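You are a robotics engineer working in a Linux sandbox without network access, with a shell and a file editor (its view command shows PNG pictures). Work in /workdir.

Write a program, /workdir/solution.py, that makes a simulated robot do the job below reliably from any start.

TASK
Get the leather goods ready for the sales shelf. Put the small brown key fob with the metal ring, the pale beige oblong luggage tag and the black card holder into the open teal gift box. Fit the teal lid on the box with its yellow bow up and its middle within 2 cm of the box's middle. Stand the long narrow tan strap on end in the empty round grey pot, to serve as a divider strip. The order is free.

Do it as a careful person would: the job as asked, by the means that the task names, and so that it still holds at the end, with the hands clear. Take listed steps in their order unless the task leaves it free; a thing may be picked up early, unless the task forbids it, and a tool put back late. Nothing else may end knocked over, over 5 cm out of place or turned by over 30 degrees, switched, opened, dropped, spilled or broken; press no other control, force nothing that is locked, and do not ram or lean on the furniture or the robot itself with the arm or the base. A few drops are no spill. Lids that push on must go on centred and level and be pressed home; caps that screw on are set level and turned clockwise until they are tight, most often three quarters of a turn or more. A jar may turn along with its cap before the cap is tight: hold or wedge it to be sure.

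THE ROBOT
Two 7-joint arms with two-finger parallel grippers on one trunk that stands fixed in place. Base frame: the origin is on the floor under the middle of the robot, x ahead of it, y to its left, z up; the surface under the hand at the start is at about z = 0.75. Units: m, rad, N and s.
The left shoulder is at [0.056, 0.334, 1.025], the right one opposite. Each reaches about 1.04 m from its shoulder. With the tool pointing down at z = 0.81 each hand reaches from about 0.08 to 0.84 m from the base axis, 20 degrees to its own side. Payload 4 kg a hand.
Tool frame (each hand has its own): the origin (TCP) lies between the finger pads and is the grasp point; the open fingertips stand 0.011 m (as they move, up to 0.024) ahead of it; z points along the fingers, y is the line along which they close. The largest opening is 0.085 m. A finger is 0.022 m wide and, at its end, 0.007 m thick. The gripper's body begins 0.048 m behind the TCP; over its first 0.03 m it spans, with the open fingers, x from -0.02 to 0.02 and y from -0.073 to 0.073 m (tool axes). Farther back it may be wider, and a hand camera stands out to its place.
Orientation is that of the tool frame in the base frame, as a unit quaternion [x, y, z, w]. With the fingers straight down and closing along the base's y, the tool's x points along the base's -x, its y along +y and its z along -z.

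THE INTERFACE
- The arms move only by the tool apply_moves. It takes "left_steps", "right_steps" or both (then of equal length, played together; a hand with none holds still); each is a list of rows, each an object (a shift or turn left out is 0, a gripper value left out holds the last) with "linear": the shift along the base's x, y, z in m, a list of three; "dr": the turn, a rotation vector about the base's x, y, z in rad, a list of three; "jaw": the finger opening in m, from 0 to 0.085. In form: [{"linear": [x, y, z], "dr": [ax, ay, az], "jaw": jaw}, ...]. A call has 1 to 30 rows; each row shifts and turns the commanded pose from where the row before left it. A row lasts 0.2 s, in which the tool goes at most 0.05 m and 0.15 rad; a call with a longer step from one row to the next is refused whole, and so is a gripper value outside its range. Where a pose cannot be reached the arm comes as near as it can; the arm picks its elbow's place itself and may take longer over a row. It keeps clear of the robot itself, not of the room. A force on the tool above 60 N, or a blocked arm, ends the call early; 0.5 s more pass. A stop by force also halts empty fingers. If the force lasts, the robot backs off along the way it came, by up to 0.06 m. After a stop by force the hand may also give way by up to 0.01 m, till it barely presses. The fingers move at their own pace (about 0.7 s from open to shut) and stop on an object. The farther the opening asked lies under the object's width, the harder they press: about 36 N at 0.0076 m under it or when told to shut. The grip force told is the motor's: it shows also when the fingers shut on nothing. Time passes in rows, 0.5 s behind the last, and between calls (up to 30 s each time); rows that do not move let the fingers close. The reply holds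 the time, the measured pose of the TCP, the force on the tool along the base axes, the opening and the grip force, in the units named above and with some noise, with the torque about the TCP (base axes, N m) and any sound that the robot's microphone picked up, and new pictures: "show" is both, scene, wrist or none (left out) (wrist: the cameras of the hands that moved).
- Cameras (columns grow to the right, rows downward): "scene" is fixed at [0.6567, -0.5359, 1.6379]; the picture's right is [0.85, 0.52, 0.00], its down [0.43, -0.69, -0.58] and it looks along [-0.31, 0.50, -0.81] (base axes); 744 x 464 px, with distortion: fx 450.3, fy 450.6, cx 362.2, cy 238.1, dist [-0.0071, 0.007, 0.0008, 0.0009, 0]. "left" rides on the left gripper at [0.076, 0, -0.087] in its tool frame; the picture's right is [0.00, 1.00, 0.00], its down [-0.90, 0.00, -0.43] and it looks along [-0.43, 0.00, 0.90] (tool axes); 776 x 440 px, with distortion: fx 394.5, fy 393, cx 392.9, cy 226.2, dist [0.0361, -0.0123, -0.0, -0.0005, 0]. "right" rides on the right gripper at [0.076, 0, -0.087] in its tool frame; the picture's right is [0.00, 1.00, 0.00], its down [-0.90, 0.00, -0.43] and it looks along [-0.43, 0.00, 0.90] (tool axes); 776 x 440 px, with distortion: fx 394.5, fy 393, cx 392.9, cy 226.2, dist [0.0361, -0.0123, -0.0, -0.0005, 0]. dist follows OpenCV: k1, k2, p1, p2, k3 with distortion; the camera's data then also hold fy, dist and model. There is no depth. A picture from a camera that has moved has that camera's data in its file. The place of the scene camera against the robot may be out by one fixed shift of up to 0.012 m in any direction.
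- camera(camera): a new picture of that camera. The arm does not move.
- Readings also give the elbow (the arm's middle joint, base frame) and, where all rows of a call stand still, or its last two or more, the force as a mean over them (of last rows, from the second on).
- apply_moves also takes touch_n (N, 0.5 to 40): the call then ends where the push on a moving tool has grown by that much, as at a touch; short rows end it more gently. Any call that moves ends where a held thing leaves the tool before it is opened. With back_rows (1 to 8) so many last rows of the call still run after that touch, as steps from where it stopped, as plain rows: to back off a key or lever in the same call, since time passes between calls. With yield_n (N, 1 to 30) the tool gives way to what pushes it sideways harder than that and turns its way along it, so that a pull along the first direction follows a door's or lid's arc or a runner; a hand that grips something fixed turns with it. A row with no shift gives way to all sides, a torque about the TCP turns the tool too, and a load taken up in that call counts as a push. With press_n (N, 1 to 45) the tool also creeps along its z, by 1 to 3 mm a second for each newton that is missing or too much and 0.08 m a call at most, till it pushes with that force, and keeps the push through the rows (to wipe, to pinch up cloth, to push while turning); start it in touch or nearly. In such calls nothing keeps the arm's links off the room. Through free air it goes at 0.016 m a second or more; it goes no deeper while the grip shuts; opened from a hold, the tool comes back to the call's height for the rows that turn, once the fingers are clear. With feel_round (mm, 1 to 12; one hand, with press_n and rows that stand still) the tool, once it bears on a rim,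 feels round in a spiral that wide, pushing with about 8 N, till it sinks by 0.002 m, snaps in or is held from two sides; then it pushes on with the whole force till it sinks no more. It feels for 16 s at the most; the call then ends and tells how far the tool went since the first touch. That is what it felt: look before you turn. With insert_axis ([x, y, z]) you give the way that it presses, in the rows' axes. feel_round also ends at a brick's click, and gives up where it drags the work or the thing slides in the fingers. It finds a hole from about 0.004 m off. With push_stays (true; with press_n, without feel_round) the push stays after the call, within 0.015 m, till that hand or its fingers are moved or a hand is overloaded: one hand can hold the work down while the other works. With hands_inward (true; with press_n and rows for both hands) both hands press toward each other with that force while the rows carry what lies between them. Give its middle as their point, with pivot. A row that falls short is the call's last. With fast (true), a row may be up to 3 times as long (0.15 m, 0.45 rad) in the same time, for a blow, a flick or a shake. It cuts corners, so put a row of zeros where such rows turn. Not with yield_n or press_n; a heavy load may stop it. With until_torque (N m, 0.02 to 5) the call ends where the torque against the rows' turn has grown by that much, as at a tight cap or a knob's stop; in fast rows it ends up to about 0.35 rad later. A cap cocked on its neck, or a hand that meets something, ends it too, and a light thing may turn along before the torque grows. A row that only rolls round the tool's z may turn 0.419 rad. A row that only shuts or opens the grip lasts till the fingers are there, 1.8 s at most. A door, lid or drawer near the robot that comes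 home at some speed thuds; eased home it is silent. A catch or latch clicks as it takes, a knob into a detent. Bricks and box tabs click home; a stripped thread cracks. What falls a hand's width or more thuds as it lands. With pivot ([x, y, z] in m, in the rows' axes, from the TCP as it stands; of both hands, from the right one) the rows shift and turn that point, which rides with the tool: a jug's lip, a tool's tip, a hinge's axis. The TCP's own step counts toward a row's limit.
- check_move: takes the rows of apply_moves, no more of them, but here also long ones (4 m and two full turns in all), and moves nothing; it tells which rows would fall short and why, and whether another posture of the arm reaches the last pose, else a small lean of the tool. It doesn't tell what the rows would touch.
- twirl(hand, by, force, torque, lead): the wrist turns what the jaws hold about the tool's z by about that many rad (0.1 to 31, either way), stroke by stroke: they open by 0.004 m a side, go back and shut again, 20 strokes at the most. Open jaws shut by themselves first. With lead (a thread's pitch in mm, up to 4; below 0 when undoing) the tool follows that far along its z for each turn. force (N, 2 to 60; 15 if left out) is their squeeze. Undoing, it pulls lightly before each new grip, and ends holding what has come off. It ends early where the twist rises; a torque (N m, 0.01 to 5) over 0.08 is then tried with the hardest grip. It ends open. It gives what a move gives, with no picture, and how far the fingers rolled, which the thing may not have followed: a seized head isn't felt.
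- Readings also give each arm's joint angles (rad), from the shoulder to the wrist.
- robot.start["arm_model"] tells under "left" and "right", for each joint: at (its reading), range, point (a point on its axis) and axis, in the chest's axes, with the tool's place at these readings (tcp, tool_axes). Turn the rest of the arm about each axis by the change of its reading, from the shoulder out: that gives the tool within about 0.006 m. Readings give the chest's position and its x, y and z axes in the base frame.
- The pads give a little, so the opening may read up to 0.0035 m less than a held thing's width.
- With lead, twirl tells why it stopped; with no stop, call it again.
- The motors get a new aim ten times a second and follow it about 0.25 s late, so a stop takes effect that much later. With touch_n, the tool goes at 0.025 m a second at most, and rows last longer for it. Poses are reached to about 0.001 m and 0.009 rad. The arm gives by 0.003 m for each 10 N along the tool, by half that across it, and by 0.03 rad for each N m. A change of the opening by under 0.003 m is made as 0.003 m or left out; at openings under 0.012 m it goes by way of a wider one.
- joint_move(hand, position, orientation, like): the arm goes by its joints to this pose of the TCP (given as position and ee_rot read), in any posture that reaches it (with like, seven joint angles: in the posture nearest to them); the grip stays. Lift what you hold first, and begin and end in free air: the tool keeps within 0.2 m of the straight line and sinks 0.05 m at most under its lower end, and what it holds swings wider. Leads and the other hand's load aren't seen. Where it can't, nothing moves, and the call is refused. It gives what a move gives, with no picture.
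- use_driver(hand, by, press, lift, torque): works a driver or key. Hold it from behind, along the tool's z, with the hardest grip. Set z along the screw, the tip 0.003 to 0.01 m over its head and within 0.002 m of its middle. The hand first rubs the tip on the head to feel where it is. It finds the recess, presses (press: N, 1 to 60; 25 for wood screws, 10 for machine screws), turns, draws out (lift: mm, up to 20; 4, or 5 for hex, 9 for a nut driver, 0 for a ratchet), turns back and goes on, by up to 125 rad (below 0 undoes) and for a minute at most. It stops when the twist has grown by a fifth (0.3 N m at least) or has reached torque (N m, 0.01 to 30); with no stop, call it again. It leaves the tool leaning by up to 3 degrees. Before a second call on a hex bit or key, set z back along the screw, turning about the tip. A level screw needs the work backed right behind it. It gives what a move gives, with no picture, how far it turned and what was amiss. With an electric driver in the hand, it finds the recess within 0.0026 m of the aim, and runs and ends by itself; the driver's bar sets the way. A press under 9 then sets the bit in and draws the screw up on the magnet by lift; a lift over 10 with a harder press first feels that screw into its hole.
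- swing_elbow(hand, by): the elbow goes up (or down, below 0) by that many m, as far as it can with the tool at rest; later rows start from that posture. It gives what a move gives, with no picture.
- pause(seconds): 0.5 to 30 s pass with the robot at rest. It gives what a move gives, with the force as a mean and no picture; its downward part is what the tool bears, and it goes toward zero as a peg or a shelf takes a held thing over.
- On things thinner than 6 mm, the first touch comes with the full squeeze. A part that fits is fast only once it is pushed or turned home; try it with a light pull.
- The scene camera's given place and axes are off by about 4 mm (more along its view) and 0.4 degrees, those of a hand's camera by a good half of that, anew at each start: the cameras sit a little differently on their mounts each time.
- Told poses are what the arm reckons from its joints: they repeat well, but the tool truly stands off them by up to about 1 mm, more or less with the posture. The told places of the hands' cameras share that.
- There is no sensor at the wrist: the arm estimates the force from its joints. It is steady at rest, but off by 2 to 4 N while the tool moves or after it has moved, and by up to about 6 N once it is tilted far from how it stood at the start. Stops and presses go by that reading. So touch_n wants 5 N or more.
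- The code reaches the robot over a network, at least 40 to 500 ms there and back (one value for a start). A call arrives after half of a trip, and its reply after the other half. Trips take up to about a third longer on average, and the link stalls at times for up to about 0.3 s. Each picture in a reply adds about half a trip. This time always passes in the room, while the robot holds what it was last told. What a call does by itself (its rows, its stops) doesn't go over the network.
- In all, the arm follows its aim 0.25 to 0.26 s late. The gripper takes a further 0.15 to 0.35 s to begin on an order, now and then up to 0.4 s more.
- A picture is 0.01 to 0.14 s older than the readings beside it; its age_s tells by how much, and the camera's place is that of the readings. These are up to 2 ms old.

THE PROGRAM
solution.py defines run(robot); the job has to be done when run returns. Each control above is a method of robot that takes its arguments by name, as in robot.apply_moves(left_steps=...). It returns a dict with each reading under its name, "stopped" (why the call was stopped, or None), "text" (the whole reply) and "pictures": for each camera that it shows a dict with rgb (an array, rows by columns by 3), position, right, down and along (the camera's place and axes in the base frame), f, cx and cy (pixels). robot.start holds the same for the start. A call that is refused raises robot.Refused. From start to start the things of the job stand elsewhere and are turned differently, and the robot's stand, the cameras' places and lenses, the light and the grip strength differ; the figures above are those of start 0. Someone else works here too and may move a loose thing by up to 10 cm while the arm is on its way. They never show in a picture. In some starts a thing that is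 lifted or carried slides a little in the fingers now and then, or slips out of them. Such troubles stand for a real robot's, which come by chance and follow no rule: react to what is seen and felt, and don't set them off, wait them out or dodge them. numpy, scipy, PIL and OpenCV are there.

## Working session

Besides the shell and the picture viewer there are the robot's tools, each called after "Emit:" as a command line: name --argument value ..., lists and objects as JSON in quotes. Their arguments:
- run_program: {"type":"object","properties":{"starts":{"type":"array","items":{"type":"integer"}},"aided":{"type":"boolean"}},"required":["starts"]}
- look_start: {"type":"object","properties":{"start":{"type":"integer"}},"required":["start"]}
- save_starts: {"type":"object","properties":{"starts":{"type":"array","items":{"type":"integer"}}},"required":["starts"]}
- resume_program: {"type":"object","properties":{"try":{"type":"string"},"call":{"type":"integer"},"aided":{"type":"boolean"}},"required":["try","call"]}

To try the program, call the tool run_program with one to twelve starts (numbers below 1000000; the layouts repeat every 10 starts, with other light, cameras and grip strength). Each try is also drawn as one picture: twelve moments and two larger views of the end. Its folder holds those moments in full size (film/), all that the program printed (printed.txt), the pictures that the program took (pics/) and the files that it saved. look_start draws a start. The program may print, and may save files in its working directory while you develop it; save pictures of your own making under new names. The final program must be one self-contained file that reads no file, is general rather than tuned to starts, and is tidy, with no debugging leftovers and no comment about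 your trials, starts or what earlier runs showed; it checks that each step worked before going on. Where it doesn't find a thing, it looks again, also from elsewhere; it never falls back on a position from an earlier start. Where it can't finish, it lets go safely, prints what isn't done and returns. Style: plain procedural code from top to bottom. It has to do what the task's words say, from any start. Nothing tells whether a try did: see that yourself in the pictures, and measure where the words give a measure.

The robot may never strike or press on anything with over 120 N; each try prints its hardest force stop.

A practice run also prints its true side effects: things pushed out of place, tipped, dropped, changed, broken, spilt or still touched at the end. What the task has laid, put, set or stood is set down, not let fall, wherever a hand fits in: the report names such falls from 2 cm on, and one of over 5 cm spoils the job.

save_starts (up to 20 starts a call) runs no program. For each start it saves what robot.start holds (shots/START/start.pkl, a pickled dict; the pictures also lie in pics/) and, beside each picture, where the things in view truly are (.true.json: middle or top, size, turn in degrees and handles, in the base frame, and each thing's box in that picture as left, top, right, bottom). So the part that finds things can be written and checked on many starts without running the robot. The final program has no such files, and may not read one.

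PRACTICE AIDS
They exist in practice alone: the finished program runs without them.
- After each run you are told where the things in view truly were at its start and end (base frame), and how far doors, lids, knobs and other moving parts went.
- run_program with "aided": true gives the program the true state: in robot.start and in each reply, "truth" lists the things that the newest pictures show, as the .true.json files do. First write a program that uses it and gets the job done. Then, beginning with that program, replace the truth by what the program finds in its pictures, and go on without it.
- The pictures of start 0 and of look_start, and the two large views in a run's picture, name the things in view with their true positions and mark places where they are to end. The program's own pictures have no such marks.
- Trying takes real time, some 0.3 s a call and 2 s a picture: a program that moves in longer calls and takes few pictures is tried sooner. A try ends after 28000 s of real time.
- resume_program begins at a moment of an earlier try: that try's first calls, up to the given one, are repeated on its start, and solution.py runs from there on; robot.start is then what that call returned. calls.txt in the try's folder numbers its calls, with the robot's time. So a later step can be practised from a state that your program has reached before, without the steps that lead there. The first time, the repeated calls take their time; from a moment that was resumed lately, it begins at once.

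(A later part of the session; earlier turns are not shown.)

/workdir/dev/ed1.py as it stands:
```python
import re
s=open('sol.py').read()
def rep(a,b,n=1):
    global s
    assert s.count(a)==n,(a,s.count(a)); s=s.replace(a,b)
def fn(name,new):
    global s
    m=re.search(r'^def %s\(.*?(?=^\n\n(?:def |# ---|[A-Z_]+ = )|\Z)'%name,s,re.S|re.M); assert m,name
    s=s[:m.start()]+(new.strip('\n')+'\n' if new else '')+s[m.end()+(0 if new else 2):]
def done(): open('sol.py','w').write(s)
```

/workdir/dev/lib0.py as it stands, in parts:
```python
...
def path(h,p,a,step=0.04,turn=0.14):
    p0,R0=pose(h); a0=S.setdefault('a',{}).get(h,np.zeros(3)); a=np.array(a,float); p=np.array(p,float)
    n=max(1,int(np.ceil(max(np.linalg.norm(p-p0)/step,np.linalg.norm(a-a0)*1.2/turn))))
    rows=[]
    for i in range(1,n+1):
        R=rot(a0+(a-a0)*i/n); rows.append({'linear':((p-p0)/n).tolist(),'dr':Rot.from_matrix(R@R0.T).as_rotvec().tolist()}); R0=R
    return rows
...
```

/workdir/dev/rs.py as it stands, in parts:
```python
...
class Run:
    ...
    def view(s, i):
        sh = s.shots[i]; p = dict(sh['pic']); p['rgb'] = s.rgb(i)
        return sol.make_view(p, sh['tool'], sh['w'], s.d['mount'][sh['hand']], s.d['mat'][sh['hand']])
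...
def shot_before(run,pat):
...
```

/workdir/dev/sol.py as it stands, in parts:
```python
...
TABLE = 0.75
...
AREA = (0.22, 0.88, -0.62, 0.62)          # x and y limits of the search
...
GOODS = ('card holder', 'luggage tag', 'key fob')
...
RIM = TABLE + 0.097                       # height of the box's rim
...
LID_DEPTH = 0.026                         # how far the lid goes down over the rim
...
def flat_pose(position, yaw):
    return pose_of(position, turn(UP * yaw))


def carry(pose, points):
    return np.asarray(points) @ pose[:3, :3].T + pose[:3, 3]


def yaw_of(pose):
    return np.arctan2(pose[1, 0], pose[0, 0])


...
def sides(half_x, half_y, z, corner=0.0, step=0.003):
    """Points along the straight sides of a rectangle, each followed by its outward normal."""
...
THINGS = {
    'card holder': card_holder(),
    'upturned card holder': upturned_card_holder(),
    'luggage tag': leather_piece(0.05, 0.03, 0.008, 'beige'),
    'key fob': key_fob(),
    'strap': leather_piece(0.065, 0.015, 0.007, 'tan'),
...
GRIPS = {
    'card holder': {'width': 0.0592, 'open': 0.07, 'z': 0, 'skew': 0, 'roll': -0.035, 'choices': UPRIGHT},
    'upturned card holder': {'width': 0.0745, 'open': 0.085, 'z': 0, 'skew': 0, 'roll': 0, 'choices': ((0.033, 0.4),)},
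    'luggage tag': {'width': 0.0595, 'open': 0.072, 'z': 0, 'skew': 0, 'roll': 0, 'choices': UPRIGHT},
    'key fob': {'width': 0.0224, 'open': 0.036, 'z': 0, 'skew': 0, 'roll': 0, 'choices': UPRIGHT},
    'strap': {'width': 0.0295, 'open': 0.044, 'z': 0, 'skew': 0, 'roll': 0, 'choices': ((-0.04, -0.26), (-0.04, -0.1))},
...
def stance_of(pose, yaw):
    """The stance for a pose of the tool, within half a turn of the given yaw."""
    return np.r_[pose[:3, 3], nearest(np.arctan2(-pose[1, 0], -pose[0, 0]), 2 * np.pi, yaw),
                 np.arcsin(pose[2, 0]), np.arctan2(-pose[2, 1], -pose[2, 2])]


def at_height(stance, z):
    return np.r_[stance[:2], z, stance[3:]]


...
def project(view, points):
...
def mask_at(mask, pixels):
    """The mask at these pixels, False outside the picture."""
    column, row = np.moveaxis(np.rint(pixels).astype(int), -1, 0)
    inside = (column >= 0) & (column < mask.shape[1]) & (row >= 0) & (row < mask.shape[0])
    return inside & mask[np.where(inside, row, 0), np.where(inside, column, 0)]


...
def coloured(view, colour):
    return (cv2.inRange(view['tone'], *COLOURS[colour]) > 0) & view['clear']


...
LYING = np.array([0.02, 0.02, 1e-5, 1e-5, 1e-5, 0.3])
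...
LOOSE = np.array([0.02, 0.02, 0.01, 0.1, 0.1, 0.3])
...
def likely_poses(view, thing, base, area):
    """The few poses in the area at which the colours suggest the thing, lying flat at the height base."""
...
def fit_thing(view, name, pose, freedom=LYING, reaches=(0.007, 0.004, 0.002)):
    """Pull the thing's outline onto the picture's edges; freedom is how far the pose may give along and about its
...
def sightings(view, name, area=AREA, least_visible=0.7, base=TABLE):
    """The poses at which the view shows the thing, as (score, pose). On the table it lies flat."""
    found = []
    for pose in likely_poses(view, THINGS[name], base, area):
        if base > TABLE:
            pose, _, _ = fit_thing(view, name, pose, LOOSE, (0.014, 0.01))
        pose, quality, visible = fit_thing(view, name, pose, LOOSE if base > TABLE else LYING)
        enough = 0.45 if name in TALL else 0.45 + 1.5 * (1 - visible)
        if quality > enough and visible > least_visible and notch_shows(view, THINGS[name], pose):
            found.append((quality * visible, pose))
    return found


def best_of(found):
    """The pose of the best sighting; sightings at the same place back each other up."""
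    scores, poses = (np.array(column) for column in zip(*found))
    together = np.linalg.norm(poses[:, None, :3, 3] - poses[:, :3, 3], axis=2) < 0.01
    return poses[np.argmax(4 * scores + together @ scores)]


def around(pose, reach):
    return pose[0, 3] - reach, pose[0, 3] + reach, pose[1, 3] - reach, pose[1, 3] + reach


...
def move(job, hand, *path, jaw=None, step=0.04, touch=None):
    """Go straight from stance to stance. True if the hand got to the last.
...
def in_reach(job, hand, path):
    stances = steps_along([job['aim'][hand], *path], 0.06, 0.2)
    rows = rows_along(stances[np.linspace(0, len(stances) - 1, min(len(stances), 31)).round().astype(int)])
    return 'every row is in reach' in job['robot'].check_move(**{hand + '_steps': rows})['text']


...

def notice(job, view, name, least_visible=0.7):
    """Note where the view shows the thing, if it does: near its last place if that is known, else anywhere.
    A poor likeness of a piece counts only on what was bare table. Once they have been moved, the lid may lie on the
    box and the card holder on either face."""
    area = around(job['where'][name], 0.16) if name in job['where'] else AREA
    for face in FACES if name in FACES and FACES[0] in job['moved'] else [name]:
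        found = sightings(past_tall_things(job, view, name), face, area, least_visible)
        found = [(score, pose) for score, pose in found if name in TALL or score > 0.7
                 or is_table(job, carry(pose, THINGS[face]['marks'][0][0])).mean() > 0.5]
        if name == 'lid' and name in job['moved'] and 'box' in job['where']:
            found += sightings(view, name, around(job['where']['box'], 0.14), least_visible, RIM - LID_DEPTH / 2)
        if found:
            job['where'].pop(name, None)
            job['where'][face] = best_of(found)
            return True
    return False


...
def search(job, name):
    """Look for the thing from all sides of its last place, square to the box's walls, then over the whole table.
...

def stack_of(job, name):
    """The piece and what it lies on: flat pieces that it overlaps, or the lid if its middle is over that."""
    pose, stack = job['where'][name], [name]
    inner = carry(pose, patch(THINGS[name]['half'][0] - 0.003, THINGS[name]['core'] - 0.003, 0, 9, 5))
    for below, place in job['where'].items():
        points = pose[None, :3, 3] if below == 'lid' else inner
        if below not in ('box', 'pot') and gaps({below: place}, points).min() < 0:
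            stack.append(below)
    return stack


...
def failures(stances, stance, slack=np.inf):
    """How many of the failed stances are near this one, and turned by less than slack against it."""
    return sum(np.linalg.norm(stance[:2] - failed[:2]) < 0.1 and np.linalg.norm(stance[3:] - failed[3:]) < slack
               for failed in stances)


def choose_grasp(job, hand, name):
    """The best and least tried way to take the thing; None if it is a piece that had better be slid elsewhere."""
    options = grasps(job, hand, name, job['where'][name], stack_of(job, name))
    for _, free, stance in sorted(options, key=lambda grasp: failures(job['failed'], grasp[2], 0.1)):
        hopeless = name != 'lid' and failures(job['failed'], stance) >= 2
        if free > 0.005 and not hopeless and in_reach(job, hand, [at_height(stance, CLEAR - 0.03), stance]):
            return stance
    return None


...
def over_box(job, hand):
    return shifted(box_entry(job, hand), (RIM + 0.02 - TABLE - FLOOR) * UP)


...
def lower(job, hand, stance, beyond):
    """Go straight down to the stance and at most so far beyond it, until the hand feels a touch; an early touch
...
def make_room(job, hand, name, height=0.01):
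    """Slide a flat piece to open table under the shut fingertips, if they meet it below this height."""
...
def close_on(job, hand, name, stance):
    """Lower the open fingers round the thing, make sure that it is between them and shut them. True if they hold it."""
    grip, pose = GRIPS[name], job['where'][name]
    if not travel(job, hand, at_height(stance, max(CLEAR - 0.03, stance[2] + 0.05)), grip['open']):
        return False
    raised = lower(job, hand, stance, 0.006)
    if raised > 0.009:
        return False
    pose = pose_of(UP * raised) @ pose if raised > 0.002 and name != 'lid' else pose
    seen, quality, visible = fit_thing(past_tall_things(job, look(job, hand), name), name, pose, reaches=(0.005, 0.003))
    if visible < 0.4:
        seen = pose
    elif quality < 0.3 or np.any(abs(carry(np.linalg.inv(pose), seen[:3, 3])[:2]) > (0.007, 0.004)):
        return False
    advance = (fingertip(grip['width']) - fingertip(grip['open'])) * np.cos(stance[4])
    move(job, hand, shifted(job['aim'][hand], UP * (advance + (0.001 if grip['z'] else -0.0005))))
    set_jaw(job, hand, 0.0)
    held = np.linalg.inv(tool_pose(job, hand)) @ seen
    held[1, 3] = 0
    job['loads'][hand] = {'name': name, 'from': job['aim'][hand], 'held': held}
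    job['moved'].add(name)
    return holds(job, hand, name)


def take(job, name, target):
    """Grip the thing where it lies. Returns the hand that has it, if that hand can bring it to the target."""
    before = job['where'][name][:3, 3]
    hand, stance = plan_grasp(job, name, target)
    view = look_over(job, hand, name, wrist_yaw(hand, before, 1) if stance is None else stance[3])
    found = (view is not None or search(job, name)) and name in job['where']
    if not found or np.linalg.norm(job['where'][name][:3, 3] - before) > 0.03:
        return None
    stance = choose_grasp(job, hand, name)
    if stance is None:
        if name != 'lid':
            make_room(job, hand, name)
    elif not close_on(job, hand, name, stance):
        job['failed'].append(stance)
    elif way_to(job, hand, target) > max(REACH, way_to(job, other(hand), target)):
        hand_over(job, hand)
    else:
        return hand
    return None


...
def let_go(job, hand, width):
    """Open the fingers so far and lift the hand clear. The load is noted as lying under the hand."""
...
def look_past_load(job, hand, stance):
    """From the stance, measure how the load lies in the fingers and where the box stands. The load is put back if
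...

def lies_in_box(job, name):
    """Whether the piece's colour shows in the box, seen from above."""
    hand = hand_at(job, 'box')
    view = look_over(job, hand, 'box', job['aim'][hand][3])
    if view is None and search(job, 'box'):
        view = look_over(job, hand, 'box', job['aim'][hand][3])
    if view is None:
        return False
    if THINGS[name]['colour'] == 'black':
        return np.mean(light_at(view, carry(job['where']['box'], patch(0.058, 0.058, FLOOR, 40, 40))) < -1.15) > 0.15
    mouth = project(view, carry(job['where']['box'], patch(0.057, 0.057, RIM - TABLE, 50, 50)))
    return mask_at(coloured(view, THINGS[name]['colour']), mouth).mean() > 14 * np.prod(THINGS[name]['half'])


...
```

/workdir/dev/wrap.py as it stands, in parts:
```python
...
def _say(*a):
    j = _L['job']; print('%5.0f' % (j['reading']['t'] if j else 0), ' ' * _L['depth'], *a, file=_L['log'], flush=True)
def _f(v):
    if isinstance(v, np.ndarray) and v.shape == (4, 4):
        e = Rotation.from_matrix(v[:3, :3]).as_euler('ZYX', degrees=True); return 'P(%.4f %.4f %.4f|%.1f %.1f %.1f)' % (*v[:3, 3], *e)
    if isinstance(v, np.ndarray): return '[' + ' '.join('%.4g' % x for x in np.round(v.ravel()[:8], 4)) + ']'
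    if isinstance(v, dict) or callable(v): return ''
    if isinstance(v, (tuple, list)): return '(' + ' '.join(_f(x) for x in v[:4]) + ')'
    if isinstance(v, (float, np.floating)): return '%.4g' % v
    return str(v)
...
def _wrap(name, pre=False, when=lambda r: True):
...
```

```bash
cd /workdir/dev && cat > e12.py <<'E'
from ed1 import *
rep('''    """The poses at which the view shows the thing, as (score, pose). On the table it lies flat."""
    found = []
    for pose in likely_poses(view, THINGS[name], base, area):
        if base > TABLE:
            pose, _, _ = fit_thing(view, name, pose, LOOSE, (0.014, 0.01))
        pose, quality, visible = fit_thing(view, name, pose, LOOSE if base > TABLE else LYING)
''','''    """The poses at which the view shows the thing, as (score, pose). All but the lid on the box lie flat."""
    found, loose = [], name == 'lid' and base > TABLE
    for pose in likely_poses(view, THINGS[name], base, area):
        if loose:
            pose, _, _ = fit_thing(view, name, pose, LOOSE, (0.014, 0.01))
        pose, quality, visible = fit_thing(view, name, pose, LOOSE if loose else LYING)
''')
rep('''    A poor likeness of a piece counts only on what was bare table. Once they have been moved, the lid may lie on the
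    box and the card holder on either face."""
    area = around(job['where'][name], 0.16) if name in job['where'] else AREA
    for face in FACES if name in FACES and FACES[0] in job['moved'] else [name]:
''','''    A poor likeness of a piece counts only on what was bare table. Once it has been moved, a thing may lie on top of
    the box, and the card holder on either face."""
    area = around(job['where'][name], 0.16) if name in job['where'] else AREA
    moved = (FACES[0] if name in FACES else name) in job['moved']
    reach, base = (0.14, RIM - LID_DEPTH / 2) if name == 'lid' else (0.08, RIM)
    for face in FACES if name in FACES and moved else [name]:
''')
rep('''        if name == 'lid' and name in job['moved'] and 'box' in job['where']:
            found += sightings(view, name, around(job['where']['box'], 0.14), least_visible, RIM - LID_DEPTH / 2)
''','''        if moved and 'box' in job['where']:
            found += sightings(view, face, around(job['where']['box'], reach), least_visible, base)
''')
rep('''def stack_of(job, name):
    """The piece and what it lies on: flat pieces that it overlaps, or the lid if its middle is over that."""
    pose, stack = job['where'][name], [name]
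''','''def on_box(job, name):
    return job['where'][name][2, 3] > RIM - 0.01


def can_slide(job, name):
    return name != 'lid' and not on_box(job, name)


def stack_of(job, name):
    """The piece and what it lies on: the box, flat pieces that it overlaps, or the lid if its middle is over that."""
    pose, stack = job['where'][name], [name, 'box'] if on_box(job, name) else [name]
''')
rep("hopeless = name != 'lid' and failures(","hopeless = can_slide(job, name) and failures(")
rep('''        if name != 'lid':
            make_room(job, hand, name)
''','''        if can_slide(job, name):
            make_room(job, hand, name)
''')
rep("    raised = lower(job, hand, stance, 0.006)\n","    raised = lower(job, hand, stance, 0.001 if on_box(job, name) else 0.006)\n")
rep('''def lies_in_box(job, name):
    """Whether the piece's colour shows in the box, seen from above."""
''','''def covers_rim(job, view, name):
    """Whether the view shows the piece's colour on a stretch of the box's rim and on both sides of it."""
    rim = sides(0.065, 0.065, RIM - TABLE)[:, :3] * [[[0.95, 0.95, 1]], [[1, 1, 1]], [[1.05, 1.05, 1]]]
    shown = mask_at(coloured(view, THINGS[name]['colour']), project(view, carry(job['where']['box'], rim)))
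    return shown.all(0).sum() > 3


def lies_in_box(job, name):
    """Whether the piece's colour shows in the box and not on its rim, seen from above."""
''')
rep('''    if view is None:
        return False
    if THINGS[name]['colour'] == 'black':''','''    if view is None or covers_rim(job, view, name):
        return False
    if THINGS[name]['colour'] == 'black':''')
done()
E
python e12.py && diff sol_v11.py sol.py | wc -l
cat > t20.py <<'E'
# false alarms of the rim check and of rim sightings on stored check views
import glob, os, re
from rs import *
from multiprocessing import Pool
def one(run):
    out=[]
    try: r=Run(run)
    except Exception: return out
    for i,l in shot_before(run,'= lies_in_box'):
        if i is None or i>=len(r.shots) or 'box' not in r.shots[i]['where']: continue
        v=r.view(i); f=sightings(v,'box',around(r.shots[i]['where']['box'],0.1))
        if not f: continue
        box=best_of(f)
        rim = sides(0.065, 0.065, RIM - TABLE)[:, :3] * [[[0.95, 0.95, 1]], [[1, 1, 1]], [[1.05, 1.05, 1]]]
        cov={n:int(mask_at(coloured(v,THINGS[n]['colour']),project(v,carry(box,rim))).all(0).sum()) for n in GOODS}
        si={n:[round(s,2) for s,p in sightings(v,n,around(box,0.08),0.7,RIM)] for n in (*GOODS,FACES[1],'strap')}
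        out.append((run,i,l[-40:],cov,{k:v for k,v in si.items() if v}))
    return out
runs=sorted(os.path.basename(os.path.dirname(p)) for p in glob.glob('/workdir/runs/*/shots.pkl') if os.path.basename(os.path.dirname(p))>='017')
with Pool(2) as p: res=[x for o in p.map(one,runs,1) for x in o]
print(len(res),'views')
for x in res:
    if max(x[3].values())>0 or x[4]: print(*x)
E
time python t20.py
```

```text
75
373 views
018_start112 68 519  = lies_in_box  luggage tag -> False {'card holder': 0, 'luggage tag': 0, 'key fob': 0} {'key fob': [np.float64(0.5), np.float64(0.64)]}
018_start113 53 444  = lies_in_box  luggage tag -> False {'card holder': 0, 'luggage tag': 0, 'key fob': 0} {'key fob': [np.float64(0.45)]}
018_start115 28 187  = lies_in_box  card holder -> False {'card holder': 0, 'luggage tag': 0, 'key fob': 0} {'key fob': [np.float64(0.56)]}
019_start125 18 103  = lies_in_box  card holder -> False {'card holder': 0, 'luggage tag': 0, 'key fob': 0} {'key fob': [np.float64(0.5)]}
019_start125 30 209  = lies_in_box  card holder -> False {'card holder': 0, 'luggage tag': 0, 'key fob': 0} {'key fob': [np.float64(0.47)]}
019_start125 43 346  = lies_in_box  card holder -> False {'card holder': 0, 'luggage tag': 0, 'key fob': 0} {'key fob': [np.float64(0.48)]}
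019_start125 84 834  = lies_in_box  key fob -> False {'card holder': 0, 'luggage tag': 0, 'key fob': 0} {'key fob': [np.float64(0.48)]}
019_start125 87 878  = lies_in_box  key fob -> False {'card holder': 0, 'luggage tag': 0, 'key fob': 0} {'key fob': [np.float64(0.45), np.float64(0.47)]}
019_start125 95 994  = lies_in_box  key fob -> False {'card holder': 0, 'luggage tag': 0, 'key fob': 0} {'key fob': [np.float64(0.48)]}
019_start125 98 1033  = lies_in_box  key fob -> False {'card holder': 0, 'luggage tag': 0, 'key fob': 0} {'key fob': [np.float64(0.46)]}
019_start125 102 1074  = lies_in_box  key fob -> False {'card holder': 0, 'luggage tag': 0, 'key fob': 0} {'key fob': [np.float64(0.45)]}
019_start125 104 1104  = lies_in_box  key fob -> False {'card holder': 0, 'luggage tag': 0, 'key fob': 0} {'key fob': [np.float64(0.51), np.float64(0.5), np.float64(0.45)]}
real	1m18.888s
user	2m28.639s
sys	0m2.477s
```

```bash
cd /workdir/dev && cat > e13.py <<'E'
from ed1 import *
import ed1, re
m=re.search(r'^def covers_rim\(.*?(?=^def )',ed1.s,re.S|re.M); body=m.group(0)
rep(body,'')
rep('def notice(job, view, name, least_visible=0.7):',body+'def notice(job, view, name, least_visible=0.7):')
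rep("        if moved and 'box' in job['where']:\n","        if moved and 'box' in job['where'] and (name == 'lid' or covers_rim(job, view, name)):\n")
rep('''    A poor likeness of a piece counts only on what was bare table. Once it has been moved, a thing may lie on top of
    the box, and the card holder on either face."""''','''    A poor likeness of a piece counts only on what was bare table. Once it has been moved, a thing may lie on the
    box's rim, and the card holder on either face."""''')
done()
E
python e13.py && cat > inject2.py <<'E'


# ================= fault injection: put pieces on the rim (development only)
_rng = np.random.default_rng(); _left = {n: 1 for n in GOODS}
_bring = bring
def bring(job, hand, endings):
    load = job['loads'][hand]; name = load['name']
    if _left.get(name, 0) and len(endings) == 4:
        _left[name] -= 1
        entry = _bring(job, hand, endings)
        if entry is None: return None
        look_past_load(job, hand, over_box(job, hand))
        if hand not in job['loads']: return None
        box = job['where']['box']; inset = {'key fob': (0.006, 0.012)}.get(name, (0.002, 0.02))
        for _ in range(20):
            sign = _rng.choice([-1, 1], 2); spot = carry(box, np.r_[sign * (0.064 - _rng.uniform(*inset, 2)), 0])
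            yaw = yaw_of(box) + (np.arctan2(sign[1], sign[0]) + np.pi / 2 + _rng.uniform(-.15, .15) if name == 'key fob' else _rng.uniform(0, np.pi))
            cands = [stance_of(flat_pose(np.r_[spot[:2], RIM + 0.004], yaw + f) @ np.linalg.inv(load['held']), job['aim'][hand][3]) for f in (0, np.pi)]
            st = min(cands, key=lambda s: abs(s[3] - job['aim'][hand][3]))
            if in_reach(job, hand, [at_height(st, job['aim'][hand][2]), st]): break
        move(job, hand, at_height(st, job['aim'][hand][2])); move(job, hand, st, step=0.004, touch=6)
        _say('INJECT', name, _f(spot), _f(carry(np.linalg.inv(box), spot)), 'yaw', _f(yaw - yaw_of(box)))
        let_go(job, hand, min(0.085, GRIPS[name]['width'] + 0.012))
        return None
    return _bring(job, hand, endings)
_ach = achieve
def achieve(job, name, *a):
    return _ach(job, name, *a) if name in GOODS else True
_wrap('covers_rim', when=lambda r: r)
E
cd .. && cat dev/sol.py dev/wrap.py dev/inject2.py > solution.py && python -c "import ast;ast.parse(open('solution.py').read())"; diff dev/sol_v11.py dev/sol.py
```

```text
524,525c524,525
<     """The poses at which the view shows the thing, as (score, pose). On the table it lies flat."""
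<     found = []
---
>     """The poses at which the view shows the thing, as (score, pose). All but the lid on the box lie flat."""
>     found, loose = [], name == 'lid' and base > TABLE
527c527
<         if base > TABLE:
---
>         if loose:
529c529
<         pose, quality, visible = fit_thing(view, name, pose, LOOSE if base > TABLE else LYING)
---
>         pose, quality, visible = fit_thing(view, name, pose, LOOSE if loose else LYING)
728a729,735
> def covers_rim(job, view, name):
>     """Whether the view shows the piece's colour on a stretch of the box's rim and on both sides of it."""
>     rim = sides(0.065, 0.065, RIM - TABLE)[:, :3] * [[[0.95, 0.95, 1]], [[1, 1, 1]], [[1.05, 1.05, 1]]]
>     shown = mask_at(coloured(view, THINGS[name]['colour']), project(view, carry(job['where']['box'], rim)))
>     return shown.all(0).sum() > 3
> 
> 
731,732c738,739
<     A poor likeness of a piece counts only on what was bare table. Once they have been moved, the lid may lie on the
<     box and the card holder on either face."""
---
>     A poor likeness of a piece counts only on what was bare table. Once it has been moved, a thing may lie on the
>     box's rim, and the card holder on either face."""
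734c741,743
<     for face in FACES if name in FACES and FACES[0] in job['moved'] else [name]:
---
>     moved = (FACES[0] if name in FACES else name) in job['moved']
>     reach, base = (0.14, RIM - LID_DEPTH / 2) if name == 'lid' else (0.08, RIM)
>     for face in FACES if name in FACES and moved else [name]:
738,739c747,748
<         if name == 'lid' and name in job['moved'] and 'box' in job['where']:
<             found += sightings(view, name, around(job['where']['box'], 0.14), least_visible, RIM - LID_DEPTH / 2)
---
>         if moved and 'box' in job['where'] and (name == 'lid' or covers_rim(job, view, name)):
>             found += sightings(view, face, around(job['where']['box'], reach), least_visible, base)
830a840,847
> def on_box(job, name):
>     return job['where'][name][2, 3] > RIM - 0.01
> 
> 
> def can_slide(job, name):
>     return name != 'lid' and not on_box(job, name)
> 
> 
832,833c849,850
<     """The piece and what it lies on: flat pieces that it overlaps, or the lid if its middle is over that."""
<     pose, stack = job['where'][name], [name]
---
>     """The piece and what it lies on: the box, flat pieces that it overlaps, or the lid if its middle is over that."""
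>     pose, stack = job['where'][name], [name, 'box'] if on_box(job, name) else [name]
910c927
<         hopeless = name != 'lid' and failures(job['failed'], stance) >= 2
---
>         hopeless = can_slide(job, name) and failures(job['failed'], stance) >= 2
1146c1163
<     raised = lower(job, hand, stance, 0.006)
---
>     raised = lower(job, hand, stance, 0.001 if on_box(job, name) else 0.006)
1175c1192
<         if name != 'lid':
---
>         if can_slide(job, name):
1277c1294
<     """Whether the piece's colour shows in the box, seen from above."""
---
>     """Whether the piece's colour shows in the box and not on its rim, seen from above."""
1282c1299
<     if view is None:
---
>     if view is None or covers_rim(job, view, name):
```

Emit:
run_program --starts '[180,181,184,186]' --aided true

```text
start 180: the program ran to its end; ended at 291 s after 167 calls; force stops 0; side effects: none; picture: runs/046_start180/film.png
truly, at the start (base frame, m): leather key fob middle [0.583, 0.253, 0.753], turned -170.0 degrees; gift box top [0.482, 0.11, 0.754], turned -161.0 degrees; leather luggage tag middle [0.448, -0.125, 0.751], turned 32.0 degrees; plain card holder middle [0.461, 0.365, 0.753], turned 125.0 degrees; box lid middle [0.645, -0.113, 0.776], turned -92.0 degrees; gift box middle [0.482, 0.11, 0.798], turned -161.0 degrees; leather strap middle [0.505, -0.003, 0.751], turned 85.0 degrees; rivet press lever middle [0.828, 0.334, 1.039], turned to -0.0 degrees (shut 0.0, open 55.0); rivet press ram middle [0.79, 0.3, 0.895], slid to -0.0 (shut 0.0, open 0.026); brush pot middle [0.492, -0.356, 0.792], turned -87.0 degrees; brown whisker middle [0.688, 0.205, 0.756], turned -62.0 degrees; crooked brown whisker middle [0.709, 0.209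, 0.756], turned 144.0 degrees; brown nose middle [0.701, 0.181, 0.755], turned 96.0 degrees; brown cat holder middle [0.693, 0.18, 0.753], turned 96.0 degrees; brown whisker middle [0.694, 0.155, 0.756], turned 74.0 degrees; nylon mallet middle [0.743, 0.414, 0.77], turned -1.0 degrees
truly, at the end (base frame, m): leather key fob middle [0.471, 0.115, 0.765], turned -24.0 degrees; gift box top [0.483, 0.111, 0.754], turned -161.0 degrees; leather luggage tag middle [0.478, 0.102, 0.761], turned 84.0 degrees; plain card holder middle [0.488, 0.109, 0.757], turned -116.0 degrees; box lid middle [0.645, -0.113, 0.776], turned -92.0 degrees; gift box middle [0.483, 0.111, 0.798], turned -161.0 degrees; leather strap middle [0.505, -0.003, 0.751], turned 85.0 degrees; brush pot top [0.492, -0.356, 0.754], turned -87.0 degrees; brush pot middle [0.492, -0.356, 0.792], turned -87.0 degrees
truly, parts that move: rivet press lever turns from 0 (shut) to 55 (open) degrees: -0 at the start, -0 to -0 on the way, -0 at the end; rivet press ram slides from 0 (shut) to 26 (open) mm: -0 at the start, -0 to -0 on the way, -0 at the end; hot stamp ram slides from 0 (shut) to 26 (open) mm: -0 at the start, -0 to -0 on the way, -0 at the end; hot stamp lever turns from 0 (shut) to 55 (open) degrees: -0 at the start, -0 to -0 on the way, -0 at the end; hot stamp switch turns from -12 (shut) to 12 (open) degrees: -12 at the start, -12 to -12 on the way, -12 at the end
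The goods are in the closed box and the strap stands in the pot.

start 181: the program ran to its end; ended at 422 s after 249 calls; force stops 0; side effects: none; picture: runs/046_start181/film.png
truly, at the start (base frame, m): leather key fob middle [0.391, 0.277, 0.753], turned 133.0 degrees; gift box top [0.52, 0.077, 0.754], turned 3.0 degrees; leather luggage tag middle [0.503, -0.256, 0.751], turned -151.0 degrees; plain card holder middle [0.352, 0.38, 0.753], turned 3.0 degrees; box lid middle [0.548, -0.129, 0.776], turned -10.0 degrees; gift box middle [0.52, 0.077, 0.798], turned 3.0 degrees; leather strap middle [0.381, -0.004, 0.751], turned -54.0 degrees; brush pot top [0.442, -0.331, 0.754], turned -12.0 degrees; brush pot middle [0.442, -0.331, 0.792], turned -12.0 degrees; brown whisker middle [0.638, 0.204, 0.756], turned -62.0 degrees; rivet press ram middle [0.74, 0.3, 0.895], slid to -0.0 (shut 0.0, open 0.026); brown whisker middle [0.644, 0.155, 0.756], turned 74.0 degrees; brown nose middle [0.651, 0.181, 0.755], turned 96.0 degrees; brown cat holder middle [0.644, 0.18, 0.753], turned 96.0 degrees; rivet press lever middle [0.778, 0.334, 1.039], turned to -0.0 degrees (shut 0.0, open 55.0); crooked brown whisker middle [0.659, 0.209, 0.756], turned 144.0 degrees
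truly, at the end (base frame, m): leather key fob middle [0.529, 0.071, 0.765], turned 138.0 degrees; gift box top [0.521, 0.078, 0.754], turned 3.0 degrees; leather luggage tag middle [0.522, 0.081, 0.761], turned -42.0 degrees; plain card holder middle [0.517, 0.083, 0.757], turned 48.0 degrees; box lid middle [0.548, -0.129, 0.776], turned -10.0 degrees; gift box middle [0.521, 0.078, 0.798], turned 3.0 degrees; leather strap middle [0.381, -0.004, 0.751], turned -54.0 degrees; brush pot top [0.442, -0.331, 0.754], turned -12.0 degrees; brush pot middle [0.442, -0.331, 0.792], turned -12.0 degrees; rivet press lever middle [0.778, 0.334, 1.039], turned to -0.0 degrees (shut 0.0, open 55.0); rivet press ram middle [0.74, 0.3, 0.895], slid to -0.0 (shut 0.0, open 0.026); nylon mallet middle [0.693, 0.413, 0.77], turned -1.0 degrees
truly, parts that move: rivet press ram slides from 0 (shut) to 26 (open) mm: -0 at the start, -0 to -0 on the way, -0 at the end; rivet press lever turns from 0 (shut) to 55 (open) degrees: -0 at the start, -0 to -0 on the way, -0 at the end
The goods are in the closed box and the strap stands in the pot.

start 184: the program ran to its end; ended at 273 s after 167 calls; force stops 0; side effects: none; picture: runs/046_start184/film.png
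truly, at the start (base frame, m): leather key fob middle [0.429, 0.302, 0.753], turned -93.0 degrees; gift box top [0.402, -0.028, 0.754], turned 12.0 degrees; leather luggage tag middle [0.522, -0.145, 0.751], turned -140.0 degrees; plain card holder middle [0.351, 0.177, 0.753], turned -163.0 degrees; box lid middle [0.507, -0.305, 0.776], turned 4.0 degrees; gift box middle [0.402, -0.028, 0.798], turned 12.0 degrees; leather strap middle [0.31, -0.159, 0.751], turned 75.0 degrees; brush pot top [0.377, -0.283, 0.754], turned 0.0 degrees; brush pot middle [0.377, -0.283, 0.792], turned 0.0 degrees; rivet press lever middle [0.728, 0.284, 1.039], turned to -0.0 degrees (shut 0.0, open 55.0); rivet press ram middle [0.69, 0.25, 0.895], slid to -0.0 (shut 0.0, open 0.026)
truly, at the end (base frame, m): leather key fob middle [0.413, -0.031, 0.766], turned 147.0 degrees; gift box top [0.403, -0.025, 0.754], turned 11.0 degrees; leather luggage tag middle [0.384, -0.027, 0.76], turned -151.0 degrees; plain card holder middle [0.409, -0.028, 0.757], turned -125.0 degrees; box lid middle [0.507, -0.305, 0.776], turned 4.0 degrees; gift box middle [0.403, -0.025, 0.798], turned 11.0 degrees; leather strap middle [0.31, -0.159, 0.751], turned 75.0 degrees; brush pot top [0.377, -0.283, 0.754], turned 0.0 degrees; brush pot middle [0.377, -0.283, 0.792], turned 0.0 degrees; rivet press lever middle [0.728, 0.284, 1.039], turned to -0.0 degrees (shut 0.0, open 55.0); hot stamp lever middle [0.719, 0.526, 1.05], turned to -0.0 degrees (shut 0.0, open 55.0); rivet press ram middle [0.69, 0.25, 0.895], slid to -0.0 (shut 0.0, open 0.026); hot stamp press middle [0.672, 0.485, 0.862], turned 90.0 degrees; nylon mallet middle [0.643, 0.364, 0.77], turned -1.0 degrees; hot stamp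 ram middle [0.7, 0.485, 0.872], slid to -0.0 (shut 0.0, open 0.026)
truly, parts that move: rivet press lever turns from 0 (shut) to 55 (open) degrees: -0 at the start, -0 to -0 on the way, -0 at the end; rivet press ram slides from 0 (shut) to 26 (open) mm: -0 at the start, -0 to -0 on the way, -0 at the end; hot stamp lever turns from 0 (shut) to 55 (open) degrees: -0 at the start, -0 to -0 on the way, -0 at the end; hot stamp ram slides from 0 (shut) to 26 (open) mm: -0 at the start, -0 to -0 on the way, -0 at the end
The goods are in the closed box and the strap stands in the pot.

start 186: the program ran to its end; ended at 336 s after 215 calls; force stops 0; side effects: none; picture: runs/046_start186/film.png
truly, at the start (base frame, m): leather key fob middle [0.46, 0.438, 0.753], turned 176.0 degrees; gift box top [0.54, 0.1, 0.754], turned 90.0 degrees; leather luggage tag middle [0.424, -0.359, 0.751], turned -116.0 degrees; plain card holder middle [0.369, 0.162, 0.753], turned 52.0 degrees; box lid middle [0.53, -0.124, 0.776], turned -174.0 degrees; gift box middle [0.54, 0.1, 0.798], turned 90.0 degrees; leather strap middle [0.368, -0.12, 0.751], turned -81.0 degrees; brush pot top [0.73, -0.232, 0.754], turned -107.0 degrees; brush pot middle [0.73, -0.232, 0.792], turned -107.0 degrees; rivet press lever middle [0.778, 0.334, 1.039], turned to -0.0 degrees (shut 0.0, open 55.0); rivet press ram middle [0.74, 0.3, 0.895], slid to -0.0 (shut 0.0, open 0.026); leather patch middle [0.737, -0.104, 0.756], turned 105.0 degrees; leather patch middle [0.737, -0.105, 0.754], turned 106.0 degrees; leather patch middle [0.737, -0.105, 0.752], turned 107.0 degrees; leather patch middle [0.738, -0.101, 0.753], turned 104.0 degrees; brown whisker middle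 [0.638, 0.204, 0.756], turned -62.0 degrees
truly, at the end (base frame, m): leather key fob middle [0.533, 0.091, 0.766], turned 46.0 degrees; gift box top [0.541, 0.099, 0.754], turned 90.0 degrees; leather luggage tag middle [0.539, 0.1, 0.761], turned 135.0 degrees; plain card holder middle [0.538, 0.105, 0.757], turned 45.0 degrees; box lid middle [0.53, -0.124, 0.776], turned -174.0 degrees; gift box middle [0.541, 0.099, 0.798], turned 90.0 degrees; leather strap middle [0.368, -0.12, 0.751], turned -81.0 degrees; brush pot top [0.73, -0.232, 0.754], turned -107.0 degrees; rivet press lever middle [0.778, 0.334, 1.039], turned to -0.0 degrees (shut 0.0, open 55.0); rivet press ram middle [0.74, 0.3, 0.895], slid to -0.0 (shut 0.0, open 0.026); nylon mallet middle [0.693, 0.413, 0.77], turned -1.0 degrees
truly, parts that move: rivet press lever turns from 0 (shut) to 55 (open) degrees: -0 at the start, -0 to -0 on the way, -0 at the end; rivet press ram slides from 0 (shut) to 26 (open) mm: -0 at the start, -0 to -0 on the way, -0 at the end; hot stamp lever turns from 0 (shut) to 55 (open) degrees: -0 at the start, -0 to -0 on the way, -0 at the end; hot stamp ram slides from 0 (shut) to 26 (open) mm: -0 at the start, -0 to -0 on the way, -0 at the end
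The goods are in the closed box and the strap stands in the pot.
```

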